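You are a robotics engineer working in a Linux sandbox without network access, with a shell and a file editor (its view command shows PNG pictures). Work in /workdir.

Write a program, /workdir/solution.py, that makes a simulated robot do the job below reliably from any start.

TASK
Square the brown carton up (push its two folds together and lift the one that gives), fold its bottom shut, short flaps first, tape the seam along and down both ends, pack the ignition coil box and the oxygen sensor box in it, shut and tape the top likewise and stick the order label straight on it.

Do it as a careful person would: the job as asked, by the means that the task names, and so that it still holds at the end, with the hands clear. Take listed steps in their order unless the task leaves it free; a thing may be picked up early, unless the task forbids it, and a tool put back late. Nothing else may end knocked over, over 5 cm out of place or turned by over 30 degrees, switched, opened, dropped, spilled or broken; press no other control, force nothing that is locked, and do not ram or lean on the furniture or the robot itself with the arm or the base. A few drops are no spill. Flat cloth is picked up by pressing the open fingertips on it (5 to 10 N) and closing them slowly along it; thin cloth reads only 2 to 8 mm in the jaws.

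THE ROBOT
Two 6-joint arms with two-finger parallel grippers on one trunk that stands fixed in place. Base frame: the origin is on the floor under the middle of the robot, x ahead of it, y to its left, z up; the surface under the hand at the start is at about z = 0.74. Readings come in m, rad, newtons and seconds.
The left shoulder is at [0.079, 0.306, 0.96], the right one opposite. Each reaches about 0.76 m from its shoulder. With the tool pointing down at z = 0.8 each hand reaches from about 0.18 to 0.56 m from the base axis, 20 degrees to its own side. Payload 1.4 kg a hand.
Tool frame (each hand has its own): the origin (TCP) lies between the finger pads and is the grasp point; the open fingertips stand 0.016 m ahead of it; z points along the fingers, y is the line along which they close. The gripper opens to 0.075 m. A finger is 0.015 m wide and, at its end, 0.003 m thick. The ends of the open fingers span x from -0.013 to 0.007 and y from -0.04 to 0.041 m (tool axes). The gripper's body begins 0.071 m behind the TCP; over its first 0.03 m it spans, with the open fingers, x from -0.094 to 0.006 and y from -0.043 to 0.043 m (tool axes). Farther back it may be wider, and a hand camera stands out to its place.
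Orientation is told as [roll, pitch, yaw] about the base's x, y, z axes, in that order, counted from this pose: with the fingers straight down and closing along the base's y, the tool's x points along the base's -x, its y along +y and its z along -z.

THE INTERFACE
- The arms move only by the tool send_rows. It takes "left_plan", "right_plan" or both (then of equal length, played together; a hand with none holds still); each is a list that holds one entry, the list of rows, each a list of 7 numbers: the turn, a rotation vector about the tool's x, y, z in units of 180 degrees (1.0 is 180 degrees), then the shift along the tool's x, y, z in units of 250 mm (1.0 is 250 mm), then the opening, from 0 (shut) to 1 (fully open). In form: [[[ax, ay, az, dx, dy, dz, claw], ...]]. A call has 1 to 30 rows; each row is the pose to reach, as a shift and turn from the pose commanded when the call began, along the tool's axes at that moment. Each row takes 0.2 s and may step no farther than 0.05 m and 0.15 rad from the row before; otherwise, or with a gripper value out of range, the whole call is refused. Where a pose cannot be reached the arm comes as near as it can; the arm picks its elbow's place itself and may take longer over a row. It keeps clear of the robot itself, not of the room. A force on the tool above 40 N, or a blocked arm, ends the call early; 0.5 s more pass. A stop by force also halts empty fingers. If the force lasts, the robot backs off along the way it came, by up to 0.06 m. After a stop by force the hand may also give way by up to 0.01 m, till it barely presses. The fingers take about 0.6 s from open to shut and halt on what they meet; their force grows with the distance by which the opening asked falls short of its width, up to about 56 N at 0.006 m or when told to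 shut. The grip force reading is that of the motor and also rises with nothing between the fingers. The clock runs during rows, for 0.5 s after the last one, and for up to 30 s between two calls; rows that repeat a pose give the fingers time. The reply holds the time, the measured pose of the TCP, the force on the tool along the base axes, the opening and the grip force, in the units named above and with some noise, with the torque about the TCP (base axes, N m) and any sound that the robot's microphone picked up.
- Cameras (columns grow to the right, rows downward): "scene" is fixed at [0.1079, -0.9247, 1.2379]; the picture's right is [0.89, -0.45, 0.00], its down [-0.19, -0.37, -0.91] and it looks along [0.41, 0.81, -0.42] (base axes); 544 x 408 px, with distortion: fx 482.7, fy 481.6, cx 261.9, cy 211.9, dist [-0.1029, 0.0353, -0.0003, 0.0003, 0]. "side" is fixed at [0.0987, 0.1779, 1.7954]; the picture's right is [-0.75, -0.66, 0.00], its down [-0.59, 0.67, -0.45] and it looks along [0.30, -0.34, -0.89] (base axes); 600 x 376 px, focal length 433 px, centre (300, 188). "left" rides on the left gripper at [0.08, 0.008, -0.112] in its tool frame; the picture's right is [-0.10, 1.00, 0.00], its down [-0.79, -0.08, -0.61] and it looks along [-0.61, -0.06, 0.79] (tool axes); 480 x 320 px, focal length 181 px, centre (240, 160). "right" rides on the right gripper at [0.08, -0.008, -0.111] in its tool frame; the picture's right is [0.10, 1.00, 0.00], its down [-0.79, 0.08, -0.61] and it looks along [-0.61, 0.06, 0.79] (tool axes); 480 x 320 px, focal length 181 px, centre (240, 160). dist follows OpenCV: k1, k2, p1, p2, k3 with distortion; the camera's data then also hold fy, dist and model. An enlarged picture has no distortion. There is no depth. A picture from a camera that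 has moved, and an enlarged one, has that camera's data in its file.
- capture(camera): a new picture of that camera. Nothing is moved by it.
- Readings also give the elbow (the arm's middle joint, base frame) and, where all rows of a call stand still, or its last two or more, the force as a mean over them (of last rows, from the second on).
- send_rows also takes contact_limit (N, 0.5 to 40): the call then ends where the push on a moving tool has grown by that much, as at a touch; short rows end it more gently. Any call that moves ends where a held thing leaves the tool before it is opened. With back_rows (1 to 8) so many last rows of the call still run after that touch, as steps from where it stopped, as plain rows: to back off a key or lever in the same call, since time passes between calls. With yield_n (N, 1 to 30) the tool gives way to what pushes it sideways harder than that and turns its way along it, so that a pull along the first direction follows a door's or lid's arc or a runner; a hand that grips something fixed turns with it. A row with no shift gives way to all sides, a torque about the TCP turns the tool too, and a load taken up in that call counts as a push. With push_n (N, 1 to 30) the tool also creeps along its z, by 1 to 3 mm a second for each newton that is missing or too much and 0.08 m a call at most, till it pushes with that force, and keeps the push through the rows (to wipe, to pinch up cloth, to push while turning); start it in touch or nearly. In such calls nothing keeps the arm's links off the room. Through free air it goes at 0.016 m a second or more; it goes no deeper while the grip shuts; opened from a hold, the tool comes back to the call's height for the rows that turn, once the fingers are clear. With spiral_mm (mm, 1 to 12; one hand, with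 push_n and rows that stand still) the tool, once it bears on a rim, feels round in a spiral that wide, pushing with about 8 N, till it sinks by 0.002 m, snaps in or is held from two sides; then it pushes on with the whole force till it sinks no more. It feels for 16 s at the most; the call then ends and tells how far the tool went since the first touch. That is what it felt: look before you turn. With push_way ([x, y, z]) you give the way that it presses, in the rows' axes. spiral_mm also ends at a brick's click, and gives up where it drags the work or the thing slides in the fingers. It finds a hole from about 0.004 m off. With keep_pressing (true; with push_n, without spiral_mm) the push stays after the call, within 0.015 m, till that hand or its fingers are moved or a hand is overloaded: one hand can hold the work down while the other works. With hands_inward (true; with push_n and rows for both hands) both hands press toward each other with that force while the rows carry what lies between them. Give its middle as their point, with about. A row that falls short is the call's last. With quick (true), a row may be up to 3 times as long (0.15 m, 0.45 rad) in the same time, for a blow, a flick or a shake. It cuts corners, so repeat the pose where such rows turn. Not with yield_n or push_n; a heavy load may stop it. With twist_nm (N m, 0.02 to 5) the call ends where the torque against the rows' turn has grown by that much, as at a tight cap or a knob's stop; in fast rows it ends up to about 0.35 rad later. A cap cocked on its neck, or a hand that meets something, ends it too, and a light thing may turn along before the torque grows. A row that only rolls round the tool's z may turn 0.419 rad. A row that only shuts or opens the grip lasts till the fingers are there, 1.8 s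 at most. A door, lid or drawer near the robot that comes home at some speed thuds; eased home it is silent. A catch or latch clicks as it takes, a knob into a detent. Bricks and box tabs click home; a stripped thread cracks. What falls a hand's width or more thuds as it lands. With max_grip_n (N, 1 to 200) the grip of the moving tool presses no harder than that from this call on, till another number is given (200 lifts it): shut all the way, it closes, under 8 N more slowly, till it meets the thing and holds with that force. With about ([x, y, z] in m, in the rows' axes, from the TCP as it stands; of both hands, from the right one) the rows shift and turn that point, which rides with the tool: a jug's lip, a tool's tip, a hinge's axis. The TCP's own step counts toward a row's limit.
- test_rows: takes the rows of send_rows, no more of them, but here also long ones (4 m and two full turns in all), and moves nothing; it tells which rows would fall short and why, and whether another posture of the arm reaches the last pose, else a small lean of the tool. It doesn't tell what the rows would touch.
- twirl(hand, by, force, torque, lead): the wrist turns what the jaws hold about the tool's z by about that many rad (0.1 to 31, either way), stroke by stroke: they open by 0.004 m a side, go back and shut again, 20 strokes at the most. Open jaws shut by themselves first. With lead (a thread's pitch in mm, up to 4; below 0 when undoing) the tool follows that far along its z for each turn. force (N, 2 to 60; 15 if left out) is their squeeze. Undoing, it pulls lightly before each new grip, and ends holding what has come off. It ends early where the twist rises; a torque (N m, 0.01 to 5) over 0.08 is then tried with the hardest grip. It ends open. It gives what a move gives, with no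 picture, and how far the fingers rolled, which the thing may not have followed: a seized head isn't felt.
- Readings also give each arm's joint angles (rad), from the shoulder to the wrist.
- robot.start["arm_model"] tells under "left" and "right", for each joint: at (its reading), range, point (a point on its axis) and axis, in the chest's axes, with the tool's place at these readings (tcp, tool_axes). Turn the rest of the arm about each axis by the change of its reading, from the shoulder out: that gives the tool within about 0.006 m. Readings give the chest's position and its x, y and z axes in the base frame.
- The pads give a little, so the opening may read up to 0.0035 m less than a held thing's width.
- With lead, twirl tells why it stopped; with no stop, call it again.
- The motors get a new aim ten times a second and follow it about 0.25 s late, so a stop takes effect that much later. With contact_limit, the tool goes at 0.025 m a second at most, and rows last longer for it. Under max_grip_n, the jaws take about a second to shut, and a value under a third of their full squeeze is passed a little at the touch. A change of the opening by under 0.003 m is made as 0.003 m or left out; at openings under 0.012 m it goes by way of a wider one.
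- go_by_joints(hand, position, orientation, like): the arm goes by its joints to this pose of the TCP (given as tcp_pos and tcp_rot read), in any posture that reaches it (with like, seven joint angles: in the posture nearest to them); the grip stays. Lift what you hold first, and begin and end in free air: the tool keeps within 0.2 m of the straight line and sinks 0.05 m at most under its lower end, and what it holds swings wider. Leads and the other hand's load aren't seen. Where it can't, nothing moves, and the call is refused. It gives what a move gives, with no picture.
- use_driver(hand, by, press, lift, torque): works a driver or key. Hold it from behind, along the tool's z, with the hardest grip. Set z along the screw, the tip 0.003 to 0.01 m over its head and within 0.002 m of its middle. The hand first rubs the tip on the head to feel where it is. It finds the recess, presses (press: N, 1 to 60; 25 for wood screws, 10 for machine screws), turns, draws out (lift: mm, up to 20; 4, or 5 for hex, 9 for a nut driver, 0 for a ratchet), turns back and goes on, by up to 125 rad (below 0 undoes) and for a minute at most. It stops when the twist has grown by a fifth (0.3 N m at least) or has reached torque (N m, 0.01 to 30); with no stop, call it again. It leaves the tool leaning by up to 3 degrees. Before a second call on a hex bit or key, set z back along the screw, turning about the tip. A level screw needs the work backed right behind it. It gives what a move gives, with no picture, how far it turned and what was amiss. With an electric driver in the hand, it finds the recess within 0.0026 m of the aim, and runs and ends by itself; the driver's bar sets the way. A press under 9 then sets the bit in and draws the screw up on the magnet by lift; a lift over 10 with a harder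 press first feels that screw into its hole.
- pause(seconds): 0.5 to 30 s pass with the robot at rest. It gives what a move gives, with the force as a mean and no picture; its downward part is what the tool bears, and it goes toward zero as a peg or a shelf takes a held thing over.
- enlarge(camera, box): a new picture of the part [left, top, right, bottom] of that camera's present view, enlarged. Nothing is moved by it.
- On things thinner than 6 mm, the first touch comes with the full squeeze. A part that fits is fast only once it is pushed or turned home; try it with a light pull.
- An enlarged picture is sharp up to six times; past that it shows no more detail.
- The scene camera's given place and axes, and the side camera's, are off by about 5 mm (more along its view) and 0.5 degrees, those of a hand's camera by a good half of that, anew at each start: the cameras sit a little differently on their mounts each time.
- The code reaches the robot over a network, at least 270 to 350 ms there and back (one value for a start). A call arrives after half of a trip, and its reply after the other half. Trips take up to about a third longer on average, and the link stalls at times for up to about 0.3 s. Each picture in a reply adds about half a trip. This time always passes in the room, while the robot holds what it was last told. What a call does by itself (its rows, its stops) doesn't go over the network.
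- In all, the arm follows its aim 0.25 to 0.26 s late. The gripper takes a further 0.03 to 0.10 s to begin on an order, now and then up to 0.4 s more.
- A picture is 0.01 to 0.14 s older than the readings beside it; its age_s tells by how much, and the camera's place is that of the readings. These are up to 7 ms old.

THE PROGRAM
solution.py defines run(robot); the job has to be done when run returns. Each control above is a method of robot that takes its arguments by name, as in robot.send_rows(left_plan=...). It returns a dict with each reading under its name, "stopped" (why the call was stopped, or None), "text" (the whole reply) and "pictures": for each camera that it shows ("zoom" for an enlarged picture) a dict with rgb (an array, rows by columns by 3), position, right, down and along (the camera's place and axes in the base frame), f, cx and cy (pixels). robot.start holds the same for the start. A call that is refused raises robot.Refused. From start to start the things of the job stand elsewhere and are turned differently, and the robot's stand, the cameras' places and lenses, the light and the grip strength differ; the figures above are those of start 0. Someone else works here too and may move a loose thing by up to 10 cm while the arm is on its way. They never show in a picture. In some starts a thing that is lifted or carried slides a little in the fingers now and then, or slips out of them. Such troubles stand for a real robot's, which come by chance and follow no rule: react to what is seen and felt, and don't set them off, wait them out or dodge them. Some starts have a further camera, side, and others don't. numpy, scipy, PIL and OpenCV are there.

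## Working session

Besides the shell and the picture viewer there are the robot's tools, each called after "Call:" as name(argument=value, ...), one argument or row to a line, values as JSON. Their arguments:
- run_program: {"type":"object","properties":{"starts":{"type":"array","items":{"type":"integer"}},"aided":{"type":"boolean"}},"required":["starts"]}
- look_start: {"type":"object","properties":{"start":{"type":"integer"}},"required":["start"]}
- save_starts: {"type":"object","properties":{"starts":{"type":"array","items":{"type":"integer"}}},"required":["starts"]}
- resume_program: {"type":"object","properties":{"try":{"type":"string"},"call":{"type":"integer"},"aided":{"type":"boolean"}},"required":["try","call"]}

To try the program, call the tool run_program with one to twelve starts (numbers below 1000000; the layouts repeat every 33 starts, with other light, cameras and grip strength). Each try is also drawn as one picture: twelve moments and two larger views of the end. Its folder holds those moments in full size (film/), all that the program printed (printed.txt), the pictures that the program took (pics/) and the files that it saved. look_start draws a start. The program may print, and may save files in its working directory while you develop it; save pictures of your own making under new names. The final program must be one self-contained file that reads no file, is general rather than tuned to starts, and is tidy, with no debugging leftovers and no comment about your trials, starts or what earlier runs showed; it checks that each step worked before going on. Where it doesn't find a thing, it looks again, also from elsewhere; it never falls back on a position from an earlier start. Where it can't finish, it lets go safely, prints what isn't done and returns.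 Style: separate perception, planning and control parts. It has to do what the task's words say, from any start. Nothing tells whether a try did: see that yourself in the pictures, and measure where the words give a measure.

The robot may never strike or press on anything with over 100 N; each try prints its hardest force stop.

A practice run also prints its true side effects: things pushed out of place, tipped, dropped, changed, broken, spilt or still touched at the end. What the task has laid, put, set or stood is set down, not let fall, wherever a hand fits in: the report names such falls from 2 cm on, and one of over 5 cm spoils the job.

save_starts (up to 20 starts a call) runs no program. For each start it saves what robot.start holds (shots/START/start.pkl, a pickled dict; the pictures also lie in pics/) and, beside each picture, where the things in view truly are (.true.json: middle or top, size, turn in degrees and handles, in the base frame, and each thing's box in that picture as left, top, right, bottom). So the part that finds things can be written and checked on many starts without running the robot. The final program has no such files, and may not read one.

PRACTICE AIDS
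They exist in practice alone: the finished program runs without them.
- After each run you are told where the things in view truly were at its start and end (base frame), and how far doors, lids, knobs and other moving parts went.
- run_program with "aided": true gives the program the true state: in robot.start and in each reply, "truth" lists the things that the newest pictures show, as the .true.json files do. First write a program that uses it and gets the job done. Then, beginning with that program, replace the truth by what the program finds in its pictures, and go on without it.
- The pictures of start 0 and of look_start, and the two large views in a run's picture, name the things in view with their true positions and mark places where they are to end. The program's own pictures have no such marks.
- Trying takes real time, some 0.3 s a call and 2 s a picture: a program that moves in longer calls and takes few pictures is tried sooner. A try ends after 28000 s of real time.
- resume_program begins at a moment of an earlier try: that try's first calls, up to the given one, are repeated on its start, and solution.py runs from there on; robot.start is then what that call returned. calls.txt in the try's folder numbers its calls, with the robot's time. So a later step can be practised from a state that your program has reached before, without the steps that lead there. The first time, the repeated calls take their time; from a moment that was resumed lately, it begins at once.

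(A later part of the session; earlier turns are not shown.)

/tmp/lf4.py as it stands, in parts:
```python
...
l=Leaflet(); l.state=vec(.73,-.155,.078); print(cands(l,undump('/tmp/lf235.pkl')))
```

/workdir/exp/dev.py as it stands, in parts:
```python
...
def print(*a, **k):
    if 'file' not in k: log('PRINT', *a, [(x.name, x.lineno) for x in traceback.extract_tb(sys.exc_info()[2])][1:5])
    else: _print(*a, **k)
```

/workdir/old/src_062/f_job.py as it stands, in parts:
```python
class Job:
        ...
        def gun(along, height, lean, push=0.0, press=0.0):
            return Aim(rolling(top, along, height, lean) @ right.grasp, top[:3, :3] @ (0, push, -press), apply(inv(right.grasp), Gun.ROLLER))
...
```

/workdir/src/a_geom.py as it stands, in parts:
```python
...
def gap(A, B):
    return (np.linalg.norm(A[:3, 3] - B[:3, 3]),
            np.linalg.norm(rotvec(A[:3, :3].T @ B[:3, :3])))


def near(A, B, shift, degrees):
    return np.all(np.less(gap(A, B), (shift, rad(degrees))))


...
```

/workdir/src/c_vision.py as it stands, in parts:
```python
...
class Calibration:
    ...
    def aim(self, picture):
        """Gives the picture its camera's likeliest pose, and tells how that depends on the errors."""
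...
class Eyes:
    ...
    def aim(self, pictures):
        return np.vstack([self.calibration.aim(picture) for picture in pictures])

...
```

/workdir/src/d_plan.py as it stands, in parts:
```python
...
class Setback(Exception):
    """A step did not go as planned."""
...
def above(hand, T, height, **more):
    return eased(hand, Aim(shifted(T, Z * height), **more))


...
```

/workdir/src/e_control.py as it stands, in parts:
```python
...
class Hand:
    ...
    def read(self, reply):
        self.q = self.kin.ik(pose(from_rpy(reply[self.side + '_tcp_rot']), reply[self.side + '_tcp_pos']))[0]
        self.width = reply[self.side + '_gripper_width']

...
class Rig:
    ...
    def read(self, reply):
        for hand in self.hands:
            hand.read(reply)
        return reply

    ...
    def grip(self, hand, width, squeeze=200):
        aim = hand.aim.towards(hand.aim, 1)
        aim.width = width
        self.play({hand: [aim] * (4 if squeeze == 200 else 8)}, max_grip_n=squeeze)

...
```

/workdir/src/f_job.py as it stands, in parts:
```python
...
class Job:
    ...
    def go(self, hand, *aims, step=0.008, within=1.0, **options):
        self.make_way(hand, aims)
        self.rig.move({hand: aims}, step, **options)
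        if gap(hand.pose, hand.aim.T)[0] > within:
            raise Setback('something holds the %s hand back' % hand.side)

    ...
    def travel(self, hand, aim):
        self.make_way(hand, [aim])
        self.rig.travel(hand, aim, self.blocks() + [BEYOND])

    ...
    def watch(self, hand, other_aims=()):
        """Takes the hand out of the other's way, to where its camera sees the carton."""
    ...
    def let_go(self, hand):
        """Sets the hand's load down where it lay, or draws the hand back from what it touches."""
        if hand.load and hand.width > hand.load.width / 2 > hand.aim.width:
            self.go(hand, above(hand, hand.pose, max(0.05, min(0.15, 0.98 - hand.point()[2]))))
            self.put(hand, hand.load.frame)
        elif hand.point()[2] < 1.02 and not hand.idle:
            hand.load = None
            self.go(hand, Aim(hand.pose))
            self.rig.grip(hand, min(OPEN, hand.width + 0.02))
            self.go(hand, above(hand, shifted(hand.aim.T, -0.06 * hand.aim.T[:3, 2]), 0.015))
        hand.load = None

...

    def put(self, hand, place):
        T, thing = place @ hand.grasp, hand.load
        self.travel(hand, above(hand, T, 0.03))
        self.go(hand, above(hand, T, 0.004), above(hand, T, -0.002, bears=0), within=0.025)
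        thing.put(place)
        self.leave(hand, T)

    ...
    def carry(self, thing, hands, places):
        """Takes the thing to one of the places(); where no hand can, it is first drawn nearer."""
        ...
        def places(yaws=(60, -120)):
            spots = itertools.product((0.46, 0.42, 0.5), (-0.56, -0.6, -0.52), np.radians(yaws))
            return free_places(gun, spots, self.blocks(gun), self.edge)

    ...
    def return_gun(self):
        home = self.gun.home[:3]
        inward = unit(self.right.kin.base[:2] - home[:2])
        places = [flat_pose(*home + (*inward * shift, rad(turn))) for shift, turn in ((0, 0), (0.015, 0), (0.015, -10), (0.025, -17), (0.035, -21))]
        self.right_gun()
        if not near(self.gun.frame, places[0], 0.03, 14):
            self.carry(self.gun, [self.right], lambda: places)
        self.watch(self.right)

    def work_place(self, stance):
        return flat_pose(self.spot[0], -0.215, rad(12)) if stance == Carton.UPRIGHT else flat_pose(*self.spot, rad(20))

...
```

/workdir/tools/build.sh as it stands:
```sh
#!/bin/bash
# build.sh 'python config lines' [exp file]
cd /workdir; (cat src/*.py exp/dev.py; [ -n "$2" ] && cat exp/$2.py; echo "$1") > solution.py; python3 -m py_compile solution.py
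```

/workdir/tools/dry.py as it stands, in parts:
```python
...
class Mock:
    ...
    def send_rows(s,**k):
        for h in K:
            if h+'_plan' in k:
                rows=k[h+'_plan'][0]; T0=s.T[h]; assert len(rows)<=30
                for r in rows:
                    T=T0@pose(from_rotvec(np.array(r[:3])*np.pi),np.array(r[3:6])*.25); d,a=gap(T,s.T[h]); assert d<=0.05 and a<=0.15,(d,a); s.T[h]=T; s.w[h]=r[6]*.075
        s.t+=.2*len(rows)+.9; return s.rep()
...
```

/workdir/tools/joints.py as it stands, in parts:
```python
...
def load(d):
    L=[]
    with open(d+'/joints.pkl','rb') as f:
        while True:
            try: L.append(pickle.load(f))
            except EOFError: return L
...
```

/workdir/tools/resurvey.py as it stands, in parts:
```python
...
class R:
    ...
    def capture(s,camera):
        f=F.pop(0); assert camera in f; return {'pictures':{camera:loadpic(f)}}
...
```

```bash
cd /workdir && tools/build.sh 'RETRY=True; cv2.setNumThreads(1); LIMIT=4500; STOP=2' && sed -n 330,640p src/f_job.py
```

```text
            if near(self.carton.frame, goal, 0.02, 6):
                return
            own_side = np.clip(0.18 * self.carton.state[2], -0.09, 0.09)
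            strokes = {hand: reachable(hand, (dragging(hand, self.carton.frame, goal, (x, y, 2 * BOARD))
                                              for x in (own_side * np.sign(y), 0, -0.09, 0.09)), 0.03)
                       for hand, y in zip(self.rig.hands, (0.135, -0.115))}
            for hand, stroke in strokes.items():
                self.travel(hand, stroke[0])
            self.rig.move(strokes, 0.01)
            self.carton.put(goal)
            self.see(self.carton, 0.015, 0.1)
        raise Setback('the carton does not follow the fingers')

    def square_up(self):
        left, right, carton = self.left, self.right, self.carton
        if carton.opening > 65:
            return
        angle, down = (2, 3) if carton.opening < 8 else (carton.opening, 0)
        if down:
            self.slide_carton()
        stroke = Squaring(carton.frame)
        self.travel(left, eased(left, stroke.left(0, out=0.015, up=0.09)))
        self.travel(right, eased(right, stroke.right(angle, 0, 0, out=0.015, up=0.09)))
        self.confirm(carton, 0.006, 0.03)
        stroke = Squaring(carton.frame)
        self.go_both(stroke.meeting(angle, down), max_grip_n=15)
        stroke.feel(left, right, angle)
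        self.go_both(stroke.opening(angle))
        self.go(left, stroke.left(0, 24, 0.025, 0.03), stroke.left(0, 24, 0.05, 0.09), stroke.left(0, 24, 0.14, 0.14), step=0.025)
        carton.state[3] = rad(82)
        self.watch(left)
        self.go(right, *stroke.overbending())
        self.watch(right)
        self.see(carton, 0.012, 0.08, 0.2)
        if carton.opening < 65:
            raise Setback('the carton has not opened')

    def slide_tube(self):
        """Slides the lying tube between two fingertips to where its flap can be taken."""
        carton, goal = self.carton, flat_pose(self.spot[0] + 0.012, self.flat_spot[1, 3], rad(3))
        for _ in range(3):
            if near(carton.frame, shifted(goal, 0.015 * Y), 0.045, 14):
                return
            for hand in self.rig.hands:
                self.travel(hand, sliding(hand, carton.frame, goal)[0])
            self.confirm(carton, 0.008, 0.06, 0.04)
            self.rig.move({hand: sliding(hand, carton.frame, goal) for hand in self.rig.hands})
            carton.put(goal)
            self.see(carton, 0.015, 0.1, 0.1)
        raise Setback('the carton does not follow the fingers')

    def stand_up(self, stance):
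        """Stands the lying carton on its far end."""
        def stroke():
            start = carton.frame
            crease = apply(inv(start), carton.crease(BACK)[:3, 3])
            vault = vaulting(start, crease, shifted(end, (0.015, -0.015, 0)), HEIGHT + (BOARD if stance == carton.UPRIGHT else FLAP))
            return onto_upper_flap(start, crease) + [eased(right, aim, 0.05 * Z) for aim in vault]
        right, carton, end = self.right, self.carton, self.work_place(stance)
        if carton.stance == stance:
            return
        self.square_up()
        self.slide_tube()
        self.watch(self.left)
        self.make_way(right, stroke())
        aims = self.line_up(right, stroke, carton, 0.008, 0.06, 0.04)
        self.go(right, *aims[1:4], step=0.02, within=0.02)
        self.go(right, aims[4], step=0.004, max_grip_n=200)
        self.grip_board(right)
        carton.expect(stance, end)
        self.go(right, *aims[5:], step=0.01)
        self.rig.grip(right, 0.035)
        self.go(right, above(right, right.aim.T, 0.06), step=0.015)
        self.see(carton, 0.015, 0.12, 0.2, (0.05, 0.05, 0.1, 0.05))
        if carton.stance != stance:
            raise Setback('the carton has fallen back')

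    def grip_board(self, hand):
        self.rig.grip(hand, 0)
        if not 0.001 < hand.width < 0.007:
            raise Setback('the flap is not in the jaws')

    def see_flap(self, side):
        self.see(self.carton, 0.01, 0.08, 0.06, 0.04 + Carton.LOOSE * np.eye(4)[side])
        return self.carton.flaps[side]

    def fold_short(self, side):
        """Holds the flap bent well past flat, so that it springs back little."""
        right, carton = self.right, self.carton
        depth = 0.035 if carton.stance == carton.BOTTOM_UP else 0.031

        def stroke():
            return reachable(right, (ramping(right, carton.crease(side), depth, swivel) for swivel in (0, 6, -6, 12, -12, 18, -18)),
                             blocks=carton.part_blocks()[4:8:2])
        self.lead_carton(self.work_place(carton.stance))
        self.watch(self.left)
        aims = self.line_up(right, stroke, carton, 0.006, 0.04, 0.03, [0.04] * 4)
        self.go(right, *aims[:-4], rest=2)
        for _ in range(2):
            short = right.point()[2] - carton.crease(side)[2, 3] + depth
            if short > 0.005:
                self.go(right, right.aim.but(T=shifted(right.aim.T, -Z * 0.004)), step=0.002)
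        self.rig.pause(25)
        self.go(right, *aims[-4:], step=0.012)
        carton.state[3], carton.state[4 + side] = rad(88), rad(77)
        if self.see_flap(side) < 52:
            raise Setback('the flap has sprung back')

    def take_flap(self, strokes):
        """The left jaws take a long flap; strokes(pitch) gives the choices. Gives what remains of the stroke."""
        def stroke():
            return reachable(self.left, (s for pitch in range(5, 33, 3) for s in strokes(pitch)), 0.05, self.blocks(self.carton))
        aims = self.line_up(self.left, stroke, self.carton, 0.006, 0.04, 0.03, [0.04] * 4)
        self.go(self.left, *aims[:2], step=0.015, within=0.015)
        self.grip_board(self.left)
        return aims[2:]

    def leave_flap(self, aims):
        self.go(self.left, *aims[:-1])
        self.rig.grip(self.left, 0.022)
        self.go(self.left, aims[-1], step=0.015)

    def lead_carton(self, place, shift=0.04, turn=12):
        """Leads the carton to the place by a long flap, unless it is about there."""
        carton = self.carton
        for _ in range(3):
            if near(carton.frame, place, shift, turn):
                return
            self.watch(self.right)
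            self.leave_flap(self.take_flap(lambda pitch: [leading(carton.crease(side), carton.flaps[side], pitch, place @ inv(carton.frame))
                                                          for side in (BACK, FRONT)]))
            carton.put(place)
            self.see(carton, 0.01, 0.08, 0.06, [0.05] * 4)
        raise Setback('the carton does not follow the hand')

    def fold_long(self, side):
        """While the first long flap passes over the short ones, the right hand holds them down."""
        left, right, carton = self.left, self.right, self.carton
        self.lead_carton(self.work_place(carton.stance))
        if side == FRONT:
            self.travel(right, bridging(carton.top, 0.1))
        aims = self.take_flap(lambda pitch: [rolling_over(carton.crease(side), carton.flaps[side], pitch)])
        if side == FRONT:
            self.go(right, bridging(carton.top, 0.025), bridging(carton.top, -0.002, 2))
            self.go(left, *aims[:2], within=0.015)
            self.go(right, bridging(carton.top, 0.11), step=0.015)
            self.watch(right)
        self.go(left, *aims[1:4], within=0.015)
        self.go(left, *aims[4:-2])
        self.rig.pause(10)
        self.leave_flap(aims[-2:])
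        carton.state[[3, 4 + RIGHT, 4 + LEFT, 4 + side]] = np.radians((89, 87, 87, 44))
        if self.see_flap(side) < 35:
            raise Setback('the flap has sprung back')

    def tape(self):
        left, right, carton = self.left, self.right, self.carton
        ajar, place = max(carton.flaps[[FRONT, BACK]]) < 62, flat_pose(self.spot[0], -0.105, rad(52))
        self.right_gun()
        if not self.gun_ready(self.gun.frame, 0.03):
            self.park_gun()
        if ajar:
            self.lead_carton(place, 0.018, 4)
        elif not near(carton.frame, place, 0.025, 6):
            self.shove_carton(place, 0, 4)
        self.travel(left, eased(left, straddling(carton.top, 0.1)))
        self.take(right, self.gun, self.gun_grasp())
        self.travel(right, Taping(carton.top, right.grasp).onto_first_end()[0])
        self.check_grasp(right, carton, 0.006, 0.04, 0.01, [0.05] * 4)
        top, gun = carton.top, Taping(carton.top, right.grasp)
        self.go(left, *shutting(top, ajar), within=0.02)
        carton.state[3:] = math.pi / 2
        self.go(right, *gun.onto_first_end())
        gun.feel(right, Y)
        self.go(right, *gun.onto_top())
        gun.feel(right, Z)
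        self.go(right, *gun.to_middle(), within=0.025)
        self.go(left, *stepping_aside(top), step=0.015)
        self.go(right, *gun.to_corner())
        gun.feel(right, Z)
        self.go(right, *gun.round_corner(), within=0.02)
        self.go(left, steadying(top, 0.002, 18, 2))
        self.go(right, *gun.onto_second_end())
        gun.feel(right, Y)
        self.go(right, *gun.cutting())
        self.go(left, steadying(top, 0.002, 18))
        self.go(right, *gun.leaving(), step=0.012)
        self.go(left, steadying(top, 0.002), steadying(top, 0.05), eased(left, steadying(top @ pose(np.eye(3), (0.03, 0.12, 0)), 0.06)), step=0.015)
        self.put(right, next(self.gun_places(), self.gun.frame))
        self.check_tape()
        carton.taped = True

    def check_tape(self):
        top = self.carton.top
        self.watch(self.left)
        self.travel(self.right, viewpoint(self.right, apply(top, (-0.2, -0.28, 0.07)), apply(top, (-0.03, -0.2, -0.15))))
        contrast = tape_contrast(self.carton, self.see(self.carton, 0.01, 0.06))
        if (contrast < 0.12).any():
            raise Setback('a stretch of the seam is bare')

    def shove_carton(self, place, offset, push):
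        """Moves the shut carton between two fingertips, which stand so far off the middle of its end walls."""
        def stroke(hand):
            start, end = carton.top, place @ inv(carton.frame) @ carton.top
            rows = [(start, 0.03, 0.08), (start, 0.025), *[(blend(start, end, s), 0, 0, push) for s in np.linspace(0, 1, 7)], (end, 0.03), (end, 0.06, 0.05)]
            return [shoving(hand, offset, *row) for row in rows]
        carton = self.carton
        for hand in self.rig.hands:
            self.travel(hand, stroke(hand)[0])
        self.confirm(carton, 0.01, 0.06)
        self.rig.move({hand: stroke(hand)[1:] for hand in self.rig.hands})
        carton.put(place)

    def lay_down(self):
        """Lifts the carton between two fingertips, about which it swings onto its side."""
        def pinch(F, *rows, step=0.008):
            self.rig.move({hand: [pinching(hand, F, *row) for row in rows] for hand in self.rig.hands}, step)
        carton = self.carton
        if carton.stance != carton.BOTTOM_UP:
            return
        if carton.state[2] > rad(22):
            self.shove_carton(flat_pose(*carton.state[:2], rad(14)), 0.055, 1)
        for hand in self.rig.hands:
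            self.travel(hand, pinching(hand, carton.frame, -0.045, 0.16, 0.05))
        self.confirm(carton, 0.012, 0.1)
        start, end = carton.frame, flat_pose(self.spot[0], -0.125, rad(6))
        pinch(start, (-0.045, 0.12, 0.02), step=0.015)
        carton.expect(carton.ON_SIDE, end @ pose(np.eye(3), -Y * WIDTH / 2))
        pinch(start, (-0.045, 0.12, 0, 2), (-0.045, 0.12, 0, 8), (-0.02, 0.145, 0, 8), (0, 0.168, 0, 8), (0.02, 0.188, 0, 8), step=0.006)
        pinch(end, (0, 0.184, 0, 8), (0, 0.122, 0, 8), (0, 0.122), (0, 0.122, 0.025))
        pinch(end, (0, 0.2, 0.07), step=0.02)
        self.see(carton, 0.015, 0.1)
        if carton.stance != carton.ON_SIDE:
            raise Setback('the carton has fallen back')

    def pack(self):
        right, carton = self.right, self.carton
        items = [item for item in self.items if item in self.on_table]
        item = min(items, key=lambda i: np.linalg.norm(i.frame[:3, 3] - right.kin.base))
        grasps = [grasp_at(item.handle, Item.LEAN, turned) for turned in (False, True)]

        def ways(place, spare=0.0, room=0.006):
            return [g for g in grasps if right.kin.ik(shifted(place @ g, Z * 0.02))[1] > spare and can_grasp(right, place @ g, self.blocks(item), room)]

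        def stroke():
            ends = sorted((1, -1), key=lambda end: -end * right.aim.T[:3, 0] @ carton.frame[:3, 1])
            return reachable(right, (packing(right, item, carton.frame, len(items) == 2, end) for end in ends), blocks=carton.part_blocks())
        if not ways(item.frame, 0.1):
            self.carry(item, self.rig.hands, lambda: (T for T in self.places_near(item, []) if ways(T, 0.2, 0.015)))
        if not ways(item.frame):
            raise Setback('the right hand cannot take the %s' % item.name)
        self.watch(self.left)
        self.take(right, item, max(ways(item.frame), key=lambda g: right.kin.ik(item.frame @ g)[1]))
        down = self.line_up(right, stroke, carton, 0.006, 0.04, 0, [0.04] * 4)
        self.go(right, *down[:3], within=0.02)
        self.go(right, *down[3:], rest=2, within=0.025)
        self.release(right, item.width + 0.009)
        self.on_table.remove(item)
        self.go(right, *down[-2::-1], step=0.012)
        if area_inside(item, carton, self.see(carton, 0.008, 0.06, 0, [0.04] * 4)) < 0.3:
            self.on_table.append(item)
            raise Setback('the %s is not in the carton' % item.name)

    def label_place(self):
        return self.carton.top @ pose(rot(Z, -math.pi / 2), (-0.038, 0, BOARD / 2))

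    def take_label(self):
        """Gives the way in which the left jaws hold it."""
        left, feeder = self.left, self.feeder

        def source():
            return shifted(feeder.frame, Z * Feeder.HEIGHT)
        strokes = (lifting_label(source(), grasp) + laying_label(self.label_place(), grasp) for grasp in label_grasps())
        dab = self.right, [dabbing(self.right, self.label_place(), 0.035, 0)]
        grasp = inv(source()) @ reachable(left, (s for s in strokes if arms_gap((left, s[-1:]), dab) > 0.04), blocks=self.blocks())[2].T
        aims = self.line_up(left, lambda: lifting_label(source(), grasp), feeder, 0.006, 0.04)
        self.go(left, *aims[:3], within=0.012)
        self.rig.grip(left, 0)
        self.go(left, *aims[3:], step=0.012)
        return grasp

    def lay_label(self):
        """The left hand lays the label on till it lies straight, and lets go once the right hand has pressed its far end down."""
        left, right = self.left, self.right
        self.watch(right)
        if self.label and self.eyes.follow(self.label, self.label.spread(0.02, 0.2), self.eyes.pictures(self.label, [])):
            return
        grasp, label = self.take_label(), Label()
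        self.label, place = label, self.label_place()
        self.travel(left, laying_label(place, grasp)[0])
        for tries_left in (2, 1, 0):
            self.go(left, *laying_label(place, grasp)[1:3], step=0.006)
            self.travel(right, dabbing(right, self.label_place(), 0.085, 0.05))
            label.put(self.label_place())
            label.rise = rad(8)
            self.see(label, 0.01, 0.1)
            if near(label.frame, self.label_place(), 0.01, 2.5) or not tries_left:
                break
            self.go(left, *laying_label(place, grasp)[1::-1])
            place = self.label_place() @ inv(label.frame) @ place
        self.go(right, *[dabbing(right, label.frame, 0.035, *row) for row in ((0.025, 0), (0.002, 0), (0.002, 10))])
        self.go(left, *laying_label(place, grasp)[3:], step=0.006)
        self.watch(left)

    def press_label(self):
        right, label = self.right, self.label
        label.rise = 0
        if right.idle:
            self.travel(right, dabbing(right, label.frame, 0.04, 0.05))
        self.go(right, *[dabbing(right, label.frame, along, *row) for along in (0.04, 0.02, 0, -0.02, -0.04)
                         for row in ((0.015, 0), (0.002, 0), (0.002, 9), (0.002, 0), (0.015, 0))], dabbing(right, label.frame, 0.06, 0.08))
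```

Call:
run_program(
  starts=[292],
  aided=true,
)

```text
start 292: the program ran to its end; ended at 65 s after 27 calls; force stops 0; side effects: none; picture: runs/081_start292/film.png
truly, at the start (base frame, m): brown carton middle [0.479, -0.088, 0.742], turned -64.0 degrees; ignition coil box middle [0.386, 0.193, 0.762], turned -91.0 degrees; brown carton inside top [0.439, -0.107, 0.818], turned -64.0 degrees; oxygen sensor box middle [0.517, 0.222, 0.76], turned -10.0 degrees; order label middle [0.632, 0.299, 0.815], turned -103.0 degrees; brown carton left bottom flap middle [0.389, -0.098, 0.748], turned to 0.0 degrees (shut 90.0, open 0.0); brown carton front bottom flap middle [0.399, -0.127, 0.742], turned to 0.0 degrees (shut 90.0, open 0.0); brown carton left wall middle [0.466, -0.061, 0.748], turned to 2.0 degrees (shut 90.0, open 0.0); brown carton back bottom flap middle [0.465, -0.262, 0.751], turned to 0.0 degrees (shut 90.0, open 0.0); brown carton left top flap middle [0.542, -0.024, 0.748], turned to 0.0 degrees (shut 90.0, open 0.0); brown carton right bottom flap middle [0.481, -0.287, 0.744], turned to -0.0 degrees (shut 90.0, open 0.0); brown carton front top flap middle [0.559, -0.049, 0.742], turned to 0.0 degrees (shut 90.0, open 0.0); brown carton back wall middle [0.545, -0.223, 0.751], turned to 178.0 degrees (shut 90.0, open 0.0); brown carton right wall middle [0.558, -0.25, 0.744], turned to 2.0 degrees (shut 90.0, open 0.0); brown carton back top flap middle [0.624, -0.184, 0.751], turned to 0.0 degrees (shut 90.0, open 0.0)
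truly, at the end (base frame, m): brown carton middle [0.479, -0.088, 0.742], turned -64.0 degrees; ignition coil box middle [0.386, 0.193, 0.762], turned -91.0 degrees; brown carton inside top [0.439, -0.107, 0.818], turned -64.0 degrees; oxygen sensor box middle [0.517, 0.222, 0.76], turned -10.0 degrees; order label middle [0.632, 0.299, 0.815], turned -103.0 degrees; red tape gun middle [0.492, -0.613, 0.769], turned 25.0 degrees; brown carton right bottom flap middle [0.481, -0.287, 0.744], turned to -0.0 degrees (shut 90.0, open 0.0); brown carton back bottom flap middle [0.465, -0.262, 0.751], turned to 0.0 degrees (shut 90.0, open 0.0); brown carton left wall middle [0.466, -0.061, 0.748], turned to 2.0 degrees (shut 90.0, open 0.0); brown carton left bottom flap middle [0.389, -0.098, 0.748], turned to 0.0 degrees (shut 90.0, open 0.0); brown carton left top flap middle [0.542, -0.024, 0.748], turned to 0.0 degrees (shut 90.0, open 0.0); brown carton front bottom flap middle [0.399, -0.127, 0.742], turned to 0.0 degrees (shut 90.0, open 0.0)
truly, parts that move: brown carton left bottom flap turns from 90 (shut) to 0 (open) degrees: 0 at the start, 0 to 0 on the way, 0 at the end; brown carton front bottom flap turns from 90 (shut) to 0 (open) degrees: 0 at the start, 0 to 0 on the way, 0 at the end; brown carton left wall turns from 90 (shut) to 0 (open) degrees: 2 at the start, 2 to 2 on the way, 2 at the end; brown carton back bottom flap turns from 90 (shut) to 0 (open) degrees: 0 at the start, 0 to 0 on the way, 0 at the end; brown carton left top flap turns from 90 (shut) to 0 (open) degrees: 0 at the start, 0 to 0 on the way, 0 at the end; brown carton right bottom flap turns from 90 (shut) to 0 (open) degrees: -0 at the start, -0 to -0 on the way, -0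 at the end; brown carton front top flap turns from 90 (shut) to 0 (open) degrees: 0 at the start, 0 to 0 on the way, 0 at the end; brown carton back wall turns from 90 (shut) to 0 (open) degrees: 178 at the start, 178 to 178 on the way, 178 at the end
```

```bash
cd /workdir; cat runs/081_start292/log.txt | cut -c1-260; cat runs/081_start292/calls.txt | cut -c1-200; ls runs/081_start292
```

```text
STEP 0 find the things t=0 call=0 real=0
    . 6 c3 look_round:1796 |l [315 173 1055] e[1 0 1] F[0 -0 1] w75.0 C[479 -88 742] -64 t0 lw=2
    . 9 c4 look_round:1796 |r [321 -427 1051] e[1 -1 1] F[0 0 -1] w75.0 C[479 -88 742] -64 t0 lw=2
    . 14 c9 look_round:1796 |l [359 -11 1057] e[0 0 -0] F[-0 1 -1] w75.0 C[479 -88 742] -64 t0 lw=2
    . 16 c10 look_round:1796 |r [371 -443 1034] e[-1 1 -1] F[-1 1 -2] w75.0 C[479 -88 742] -64 t0 lw=2
  m1 ok carton [511 -157] [25.8 2.0 0.0 0.0 0.0 -0.0] E[-1 -2 -0] -0 t0 lw=2 | sc141/141 ri61/62 le75/75 si93/93 sc125/125 ri85/85 le96/96 si115/115 x8
  m2 ok coil [387 192] [-90.8] E[1 -1] 0 t0 | sc3/3 ri0/0 le18/22 si24/24 sc0/0 ri11/13 le0/0 si42/42 x2
  m3 ok sensor [517 219] [-10.8] E[-0 -3] -1 t0 | sc12/19 ri3/4 le24/24 si28/28 sc0/0 ri9/13 le1/1 si28/28 x1
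  m4 ok label [630 296] [-13.2] E[-2 -3] -0 t0 | sc18/18 ri6/6 le23/23 si33/33 sc0/0 ri12/12 le10/10 si33/33 x3
  m5 ok gun [654 -468] [6.3 -0.0 0.0] E[-0 3] 0 t0 | sc51/57 ri41/48 le18/18 si66/66 sc51/57 ri56/59 le18/18 si66/66 x3
  m6 ok leaflet [804 -115] [-3.3] | sc87/93 ri49/51 le29/29 si97/111 sc85/93 ri46/54 le46/46 si97/111 x7
  m7 ok carton [510 -156] [25.8 2.0 0.0 0.0 0.0 -0.0] E[-2 -1 -0] -0 t0 lw=2 ; coil [385 192] [-90.8] E[-1 -1] 0 t0 ; sensor [517 220] [-10.7] E[-0 -2] -1 t0 ; label [630 297] [-13.0] E[-2 -2] -0 t0 ; gun [653 -468] [6.2 -0.0 0.0] E[-1 3] 0 t0 ; leaflet [803 -
STEP 1 lay the gun ready t=16 call=14 real=46
    . 39 c15 watch:1752 |l [356 91 1105] e[1 -1 1] F[2 -1 2] w75.0 C[479 -88 742] -64 t0 lw=2
    . 42 c16 seize:1858 |r [606 -493 846] e[0 -1 2] F[-4 1 0] w75.0 C[479 -88 742] -64 t0 lw=2
  m8 ok gun [654 -467] [6.5 -0.0 0.0] E[-0 4] 0 t0 | ri68/77 si61/61 x1
    . 48 c19 seize:1861 |r [606 -493 755] e[-1 -1 1] F[-0 -1 0] w75.0 C[479 -88 742] -64 t0 lw=2
    . 51 c20 seize:1862 |r [604 -493 750] e[-2 -1 -4] F[-0 0 1] w21.7 C[479 -88 742] -64 t0 lw=2
    . 53 c21 take:1871 |r [605 -493 780] e[-1 -1 -4] F[-0 0 -5] w21.7 C[479 -88 742] -64 t0 lw=2
    . 56 c22 put:1879 |r [453 -652 784] e[-1 -2 0] F[2 -2 -4] w21.7 C[479 -88 742] -64 t0 lw=2
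    . 59 c23 put:1880 |r [451 -651 752] e[-3 -1 0] F[2 -1 4] w21.7 C[479 -88 742] -64 t0 lw=2
    . 62 c24 release:1874 |r [451 -651 752] e[-3 -1 0] F[0 1 -0] w74.7 C[479 -88 742] -64 t0 lw=2
    . 63 c25 leave:1886 |r [435 -657 830] e[-2 1 -5] F[0 -0 -1] w74.7 C[479 -88 742] -64 t0 lw=2
  m9 ok gun [492 -610] [24.7 0.0 0.0] E[-0 3] -0 t0 | ri72/81 si49/50 x1
STEP 2 make room t=63 call=27 real=113
1 0.9 s go_by_joints
2 2.0 s go_by_joints
3 5.5 s send_rows
4 9.1 s send_rows
5 9.4 s capture
6 10.0 s capture
7 10.5 s capture
8 11.1 s capture
9 13.7 s send_rows
10 16.0 s send_rows
11 16.3 s capture
12 16.9 s capture
13 17.5 s capture
14 18.0 s capture
15 39.4 s send_rows
16 42.5 s send_rows
17 42.9 s capture
18 43.5 s capture
19 48.5 s send_rows
20 50.6 s send_rows
21 52.6 s send_rows
22 56.3 s send_rows
23 58.6 s send_rows
24 61.6 s send_rows
25 63.3 s send_rows
26 63.8 s capture
27 64.3 s capture
calls.txt
film
film.png
joints.pkl
log.txt
m001.jpg
m001.pkl
m002.jpg
m002.pkl
m003.jpg
m003.pkl
m004.jpg
m004.pkl
m005.jpg
m005.pkl
m006.jpg
m006.pkl
m007.jpg
m007.pkl
m008.jpg
m008.pkl
m009.jpg
m009.pkl
pics
printed.txt
s00.pkl
s01.pkl
s02.pkl
solution.py
```

```bash
cd /workdir && cat > exp/diag.py <<'E'
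import json
def run(robot):
    s = robot.start
    print('\n'.join(l for l in s['text'].split('\n') if not l.startswith(('left_', 'chest', 'truth')))[:1200])
    for cam in ('scene', 'right', 'side'):
        try:
            r = robot.capture(camera=cam)
        except robot.Refused:
            continue
        t = r.get('truth')
        if t:
            for x in (t['things'] if isinstance(t, dict) else t):
                if 'gun' in x['name']: print(cam, x)
E
cp exp/diag.py solution.py
```

```text
(no output)
```

Call:
resume_program(
  try="080_start292",
  call=23,
  aided=true,
)

```text
start 292: the program ran to its end; ended at 58 s after 3 calls; force stops 0; side effects: wj gun is still touched; picture: runs/082_start292/film.png
truly, at the start (base frame, m): brown carton middle [0.479, -0.088, 0.742], turned -64.0 degrees; ignition coil box middle [0.386, 0.193, 0.762], turned -91.0 degrees; brown carton inside top [0.439, -0.107, 0.818], turned -64.0 degrees; oxygen sensor box middle [0.517, 0.222, 0.76], turned -10.0 degrees; order label middle [0.632, 0.299, 0.815], turned -103.0 degrees; brown carton left bottom flap middle [0.389, -0.098, 0.748], turned to 0.0 degrees (shut 90.0, open 0.0); brown carton front bottom flap middle [0.399, -0.127, 0.742], turned to 0.0 degrees (shut 90.0, open 0.0); brown carton left wall middle [0.466, -0.061, 0.748], turned to 2.0 degrees (shut 90.0, open 0.0); brown carton back bottom flap middle [0.465, -0.262, 0.751], turned to 0.0 degrees (shut 90.0, open 0.0); brown carton left top flap middle [0.542, -0.024, 0.748], turned to 0.0 degrees (shut 90.0, open 0.0); brown carton right bottom flap middle [0.481, -0.287, 0.744], turned to -0.0 degrees (shut 90.0, open 0.0); brown carton front top flap middle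 [0.559, -0.049, 0.742], turned to 0.0 degrees (shut 90.0, open 0.0); brown carton back wall middle [0.545, -0.223, 0.751], turned to 178.0 degrees (shut 90.0, open 0.0); brown carton right wall middle [0.558, -0.25, 0.744], turned to 2.0 degrees (shut 90.0, open 0.0); brown carton back top flap middle [0.624, -0.184, 0.751], turned to 0.0 degrees (shut 90.0, open 0.0)
truly, at the end (base frame, m): brown carton middle [0.479, -0.088, 0.742], turned -64.0 degrees; ignition coil box middle [0.386, 0.193, 0.762], turned -91.0 degrees; brown carton inside top [0.439, -0.107, 0.818], turned -64.0 degrees; oxygen sensor box middle [0.517, 0.222, 0.76], turned -10.0 degrees; order label middle [0.632, 0.299, 0.815], turned -103.0 degrees; red tape gun middle [0.521, -0.614, 0.772], turned 25.0 degrees; brown carton right bottom flap middle [0.481, -0.287, 0.744], turned to -0.0 degrees (shut 90.0, open 0.0); brown carton back bottom flap middle [0.465, -0.262, 0.751], turned to 0.0 degrees (shut 90.0, open 0.0); brown carton right wall middle [0.558, -0.25, 0.744], turned to 2.0 degrees (shut 90.0, open 0.0); brown carton left wall middle [0.466, -0.061, 0.748], turned to 2.0 degrees (shut 90.0, open 0.0); brown carton left bottom flap middle [0.389, -0.098, 0.748], turned to 0.0 degrees (shut 90.0, open 0.0); brown carton left top flap middle [0.542, -0.024, 0.748], turned to 0.0 degrees (shut 90.0, open 0.0); brown carton back wall middle [0.545, -0.223, 0.751], turned to 178.0 degrees (shut 90.0, open 0.0); brown carton front bottom flap middle [0.399, -0.127, 0.742], turned to 0.0 degrees (shut 90.0, open 0.0)
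truly, parts that move: brown carton left bottom flap turns from 90 (shut) to 0 (open) degrees: 0 at the start, 0 to 0 on the way, 0 at the end; brown carton front bottom flap turns from 90 (shut) to 0 (open) degrees: 0 at the start, 0 to 0 on the way, 0 at the end; brown carton left wall turns from 90 (shut) to 0 (open) degrees: 2 at the start, 2 to 2 on the way, 2 at the end; brown carton back bottom flap turns from 90 (shut) to 0 (open) degrees: 0 at the start, 0 to 0 on the way, 0 at the end; brown carton left top flap turns from 90 (shut) to 0 (open) degrees: 0 at the start, 0 to 0 on the way, 0 at the end; brown carton right bottom flap turns from 90 (shut) to 0 (open) degrees: -0 at the start, -0 to -0 on the way, -0 at the end; brown carton front top flap turns from 90 (shut) to 0 (open) degrees: 0 at the start, 0 to 0 on the way, 0 at the end; brown carton back wall turns from 90 (shut) to 0 (open) degrees: 178 at the start, 178 to 178 on the way, 178 at the end
time_s: 56.4
right_tcp_pos: [0.4718, -0.654, 0.7902]
right_tcp_rot: [-0.075, -0.503, 0.49]
right_ft_force: [0.2, -1.4, 4.4]
right_moment: [0.51, -0.51, -0.02]
right_gripper_width: 0.0217
right_finger_force: 57.1
right_joint angles: [-0.777, 1.087, 0.0, 0.941, 0.873, 1.119, -1.19]
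right_elbow: [0.241, -0.4779, 1.0831]
right joints allow a turn about the tool's z of: [3.316, -0.698]
scene {'name': 'red tape gun', 'centre': [0.521, -0.614, 0.772], 'size': [0.307, 0.125, 0.058], 'yaw': 25.0, 'tilt': 3, 'foot_top_z': [0.735, 0.809], 'handles': [[0.444, -0.669, 0.776]]}
right {'name': 'red tape gun', 'centre': [0.521, -0.614, 0.772], 'size': [0.307, 0.125, 0.058], 'yaw': 25.0, 'tilt': 3, 'foot_top_z': [0.735, 0.809], 'handles': [[0.444, -0.669, 0.776]]}
side {'name': 'red tape gun', 'centre': [0.521, -0.614, 0.772], 'size': [0.307, 0.125, 0.058], 'yaw': 25.0, 'tilt': 3, 'foot_top_z': [0.735, 0.809], 'handles': [[0.444, -0.669, 0.776]]}
```

```bash
cd /workdir && ls runs/082_start292 runs/082_start292/pics && python3 -c "
import cv2,glob,numpy as np
fs=sorted(glob.glob('runs/082_start292/pics/*.png'))[-3:]
print(fs)
ims=[cv2.resize(cv2.imread(f),(720,500)) for f in fs]
cv2.imwrite('view/a.png',np.hstack(ims))"
```

```text
runs/082_start292:
calls.txt
film
film.png
pics
printed.txt
solution.py

runs/082_start292/pics:
031_scene.json
031_scene.png
032_right.json
032_right.png
033_side.json
033_side.png
['runs/082_start292/pics/031_scene.png', 'runs/082_start292/pics/032_right.png', 'runs/082_start292/pics/033_side.png']
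```

View /workdir/view/a.png

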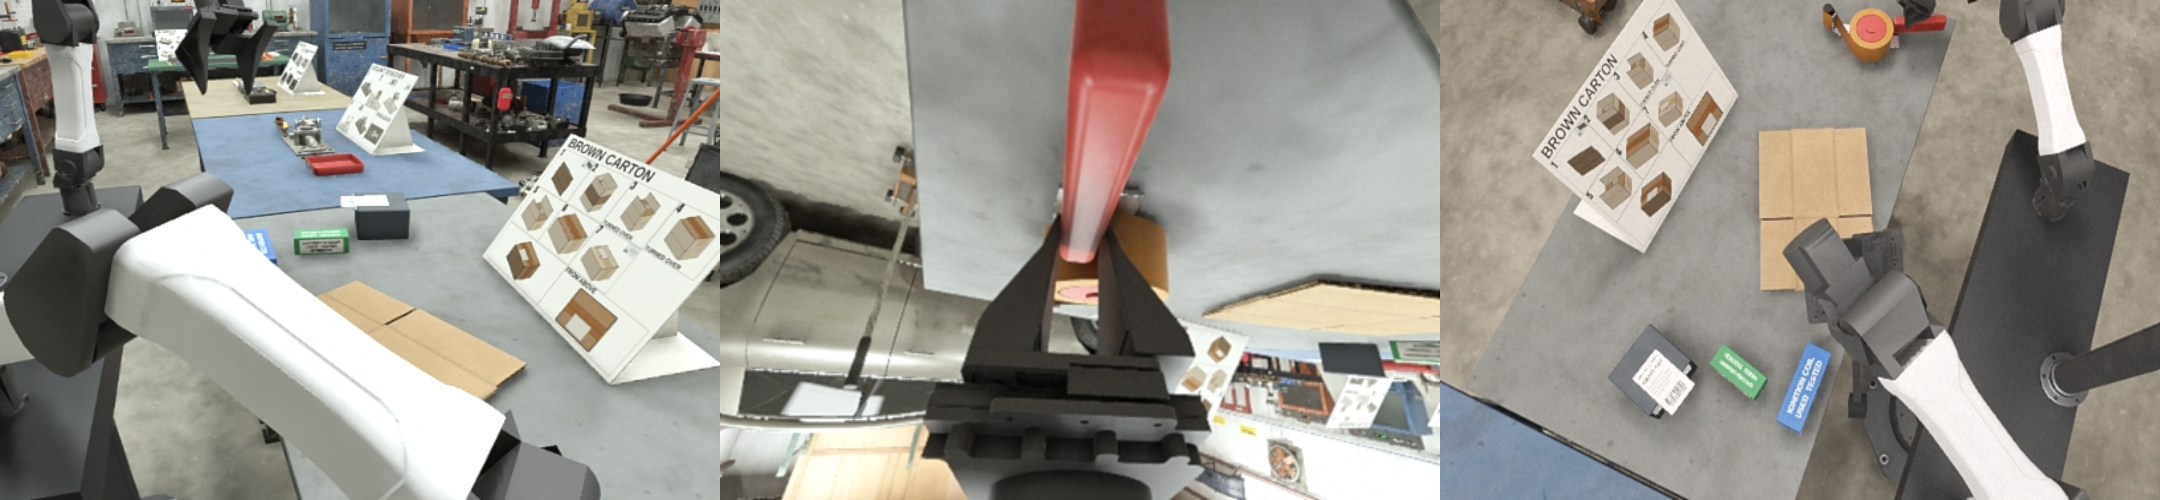

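```bash
cd /workdir && cat > exp/diag.py <<'E'
def run(robot):
    def show(r):
        t = robot.capture(camera='right')['truth']
        g = [x for x in (t['things'] if isinstance(t, dict) else t) if 'gun' in x['name']][0]
        print(r['time_s'], r['stopped'], r['right_tcp_pos'], r['right_tcp_rot'], r['right_gripper_width'], r['right_finger_force'], g['centre'], g['tilt'], g['handles'])
    for n in (12, 5):
        show(robot.send_rows(right_plan=[[[0] * 7] * 8], max_grip_n=n))
    show(robot.send_rows(right_plan=[[[0] * 6 + [1]] * 4], max_grip_n=200))
E
cp exp/diag.py solution.py; grep -n "squeeze" src/b_things.py
```

```text
132:        self.size, self.width, self.weight, self.squeeze = size, size[1], weight, 25
145:    yaws, width, weight, squeeze, middle = range(-180, 180, 15), 0.022, 4.7, 200, vec(0.02, 0, 0.029)
```

Call:
resume_program(
  try="080_start292",
  call=23,
  aided=true,
)

```text
start 292: the program ran to its end; ended at 65 s after 6 calls; force stops 0; side effects: none; picture: runs/083_start292/film.png
truly, at the start (base frame, m): brown carton middle [0.479, -0.088, 0.742], turned -64.0 degrees; ignition coil box middle [0.386, 0.193, 0.762], turned -91.0 degrees; brown carton inside top [0.439, -0.107, 0.818], turned -64.0 degrees; oxygen sensor box middle [0.517, 0.222, 0.76], turned -10.0 degrees; order label middle [0.632, 0.299, 0.815], turned -103.0 degrees; brown carton left bottom flap middle [0.389, -0.098, 0.748], turned to 0.0 degrees (shut 90.0, open 0.0); brown carton front bottom flap middle [0.399, -0.127, 0.742], turned to 0.0 degrees (shut 90.0, open 0.0); brown carton left wall middle [0.466, -0.061, 0.748], turned to 2.0 degrees (shut 90.0, open 0.0); brown carton back bottom flap middle [0.465, -0.262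, 0.751], turned to 0.0 degrees (shut 90.0, open 0.0); brown carton left top flap middle [0.542, -0.024, 0.748], turned to 0.0 degrees (shut 90.0, open 0.0); brown carton right bottom flap middle [0.481, -0.287, 0.744], turned to -0.0 degrees (shut 90.0, open 0.0); brown carton front top flap middle [0.559, -0.049, 0.742], turned to 0.0 degrees (shut 90.0, open 0.0); brown carton back wall middle [0.545, -0.223, 0.751], turned to 178.0 degrees (shut 90.0, open 0.0); brown carton right wall middle [0.558, -0.25, 0.744], turned to 2.0 degrees (shut 90.0, open 0.0); brown carton back top flap middle [0.624, -0.184, 0.751], turned to 0.0 degrees (shut 90.0, open 0.0)
truly, at the end (base frame, m): ignition coil box middle [0.386, 0.193, 0.762], turned -91.0 degrees; brown carton inside top [0.439, -0.107, 0.818], turned -64.0 degrees; oxygen sensor box middle [0.517, 0.222, 0.76], turned -10.0 degrees; order label middle [0.632, 0.299, 0.815], turned -103.0 degrees; red tape gun middle [0.519, -0.615, 0.769], turned 25.0 degrees; brown carton right bottom flap middle [0.481, -0.287, 0.744], turned to -0.0 degrees (shut 90.0, open 0.0); brown carton back bottom flap middle [0.465, -0.262, 0.751], turned to 0.0 degrees (shut 90.0, open 0.0); brown carton right wall middle [0.558, -0.25, 0.744], turned to 2.0 degrees (shut 90.0, open 0.0); brown carton left wall middle [0.466, -0.061, 0.748], turned to 2.0 degrees (shut 90.0, open 0.0); brown carton left bottom flap middle [0.389, -0.098, 0.748], turned to 0.0 degrees (shut 90.0, open 0.0); brown carton left top flap middle [0.542, -0.024, 0.748], turned to 0.0 degrees (shut 90.0, open 0.0); brown carton back wall middle [0.545, -0.223, 0.751], turned to 178.0 degrees (shut 90.0, open 0.0); brown carton front bottom flap middle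 [0.399, -0.127, 0.742], turned to 0.0 degrees (shut 90.0, open 0.0)
truly, parts that move: brown carton left bottom flap turns from 90 (shut) to 0 (open) degrees: 0 at the start, 0 to 0 on the way, 0 at the end; brown carton front bottom flap turns from 90 (shut) to 0 (open) degrees: 0 at the start, 0 to 0 on the way, 0 at the end; brown carton left wall turns from 90 (shut) to 0 (open) degrees: 2 at the start, 2 to 2 on the way, 2 at the end; brown carton back bottom flap turns from 90 (shut) to 0 (open) degrees: 0 at the start, 0 to 0 on the way, 0 at the end; brown carton left top flap turns from 90 (shut) to 0 (open) degrees: 0 at the start, 0 to 0 on the way, 0 at the end; brown carton right bottom flap turns from 90 (shut) to 0 (open) degrees: -0 at the start, -0 to -0 on the way, -0 at the end; brown carton front top flap turns from 90 (shut) to 0 (open) degrees: 0 at the start, 0 to 0 on the way, 0 at the end; brown carton back wall turns from 90 (shut) to 0 (open) degrees: 178 at the start, 178 to 178 on the way, 178 at the end
58.9 None [0.4692, -0.6551, 0.7849] [-0.068, -0.485, 0.483] 0.0222 13.9 [0.519, -0.614, 0.769] 1 [[0.441, -0.669, 0.769]]
61.9 None [0.4685, -0.6555, 0.7842] [-0.068, -0.482, 0.483] 0.0225 7.0 [0.519, -0.615, 0.769] 0 [[0.441, -0.67, 0.769]]
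64.6 None [0.4521, -0.6512, 0.7675] [-0.019, -0.417, 0.457] 0.075 0.1 [0.519, -0.615, 0.769] 0 [[0.441, -0.67, 0.769]]
```

```bash
cd /workdir && export OMP_NUM_THREADS=1 && cat tools/ed.py && python3 - <<'E'
p='src/f_job.py'; s=open(p).read()
def sub(a,b):
    global s
    assert s.count(a)==1,(s.count(a),a); s=s.replace(a,b)
sub('''    def put(self, hand, place):
        T, thing = place @ hand.grasp, hand.load
        self.travel(hand, above(hand, T, 0.03))
        self.go(hand, above(hand, T, 0.004), above(hand, T, -0.002, bears=0), within=0.025)
''','''    def put(self, hand, place, within=0.04):
        """Sets the load down; one that has slid in the jaws meets the table early, and settles under a light grip."""
        T, thing = place @ hand.grasp, hand.load
        self.travel(hand, above(hand, T, 0.03))
        self.go(hand, above(hand, T, 0.004), above(hand, T, -0.002, bears=0), within=within)
        if gap(hand.pose, hand.aim.T)[0] > 0.015:
            self.rig.grip(hand, 0, 8)
''')
sub('''            self.put(hand, hand.load.frame)
''','''            self.put(hand, hand.load.frame, within=math.inf)
''')
sub('''            self.carry(self.gun, [self.right], lambda: places)
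        self.watch(self.right)
''','''            self.carry(self.gun, [self.right], lambda: places)
        self.watch(self.right)
        if not near(self.gun.frame, places[0], 0.045, 27):
            raise Setback('the tape gun lies off its place')
''')
open(p,'w').write(s)
E
grep -n "def locate" -A22 src/c_vision.py; grep -n "def note_home" -A6 src/*.py; grep -n "^def near" -A5 src/*.py; cat tools/dry.py | head -40
```

```text
def sub(p,a,b,n=1):
    p='/workdir/'+p; s=open(p).read(); assert s.count(a)>=1,(p,a); open(p,'w').write(s.replace(a,b) if n==0 else s.replace(a,b,n))
def between(p,a,b,new):
    p='/workdir/'+p; s=open(p).read(); i=s.index(a); j=s.index(b,i) if b else len(s); open(p,'w').write(s[:i]+new+s[j:])
G,T,V,P,S,C,J=['src/%s.py'%n for n in 'a_geom b_things c_vision d_plan d_strokes e_control f_job'.split()]
490:    def locate(self, thing, spread, pictures):
491-        if thing.former:
492-            return self.settle_stance(thing, spread, pictures)
493-        return self.follow(thing, spread, pictures) or self.find(thing, pictures)
src/b_things.py:101:    def note_home(self):
src/b_things.py-102-        self.home = self.state if self.home is None else self.home
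src/b_things.py-103-
src/b_things.py-104-    def corners(self):
src/b_things.py-105-        return [apply(T, part.corners) for T, part in zip(self.poses(self.state), self.parts)]
src/b_things.py-106-
src/b_things.py-107-    def patch(self):
src/a_geom.py:83:def near(A, B, shift, degrees):
src/a_geom.py-84-    return np.all(np.less(gap(A, B), (shift, rad(degrees))))
src/a_geom.py-85-
src/a_geom.py-86-
src/a_geom.py-87-def tool_axes(z, x_hint):
src/a_geom.py-88-    """Tool orientation with the fingers along z and the camera's side towards x_hint."""
"""kinematic dry run of the job on the saved layouts: dry.py [-v] [-from k] STARTS"""
exec(open('/workdir/tools/lib.py').read())
import traceback
LAY=pickle.load(open('/workdir/tools/layouts.pkl','rb'))
LAY[0]['things']['tape gun']=vec(.587,-.612,0); LAY[15]['things']['tape gun']=vec(.533,-.565,-.1)
class Mock:
    class Refused(Exception): pass
    def __init__(s,n):
        s.start=start(n); s.t=0; s.calls=0
        s.T={h:pose(from_rpy(s.start[h+'_tcp_rot']),s.start[h+'_tcp_pos']) for h in K}
    def rep(s):
        s.calls+=1; r=dict(stopped=None,text='')
        for h in s.job.rig.hands:
            T=h.kin.fk(h.wanted); r[h.side+'_tcp_pos']=T[:3,3]; r[h.side+'_tcp_rot']=to_rpy(T[:3,:3]); r[h.side+'_gripper_width']=max(s.w.get(h.side,.075),s.held)
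        return r
    w={}; held=.003
    def send_rows(s,**k):
        for h in K:
            if h+'_plan' in k:
                rows=k[h+'_plan'][0]; T0=s.T[h]; assert len(rows)<=30
                for r in rows:
                    T=T0@pose(from_rotvec(np.array(r[:3])*np.pi),np.array(r[3:6])*.25); d,a=gap(T,s.T[h]); assert d<=0.05 and a<=0.15,(d,a); s.T[h]=T; s.w[h]=r[6]*.075
        s.t+=.2*len(rows)+.9; return s.rep()
    def go_by_joints(s,**k): return s.rep()
    def pause(s,seconds): s.t+=seconds; return s.rep()
STAT={}
def note(k,v): STAT[k]=min(STAT.get(k,9),v)
_play=Rig.play
def play(self,plans,**o):
    job=self.robot.job; n=len(next(iter(plans.values()))); B={}; mine={}
    for h in self.hands:
        Q=np.array([h.kin.ik(a.T)[0] for a in plans.get(h,[h.aim]*n)]); B[h]=arm_balls(h.kin,Q,h.balls())
        if h in plans:
            c=h.side[0]; M=[h.posture(a) for a in plans[h]]; mine['m'+c]=min(m[2].min() for m in M)
            bl=job.blocks(job.carton,*([TAKING] if TAKING else []))
            if bl: mine['obst'+c]=min((b.distance(B[h][0])-B[h][1]).min() for b in bl)
            mine['body'+c]=clearance(h.kin,np.array([m[1] for m in M]),hand_balls(h.width),[],floor=0).min()
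            mine['cam'+c]=(B[h][0][:,[*range(8),31,32,35],2]-B[h][1][[*range(8),31,32,35]]).min()-TABLE
            if sys._getframe(1).f_code.co_name=='travel' and job.on_table and n>8: mine['cart'+c]=(job.carton.blocks()[0].distance(B[h][0])-B[h][1])[2:-4].min()
    (P,a),(S,b)=B.values(); mine['arms']=(np.linalg.norm(P[:,:,None]-S[:,None],axis=3)-a[:,None]-b).min()
```

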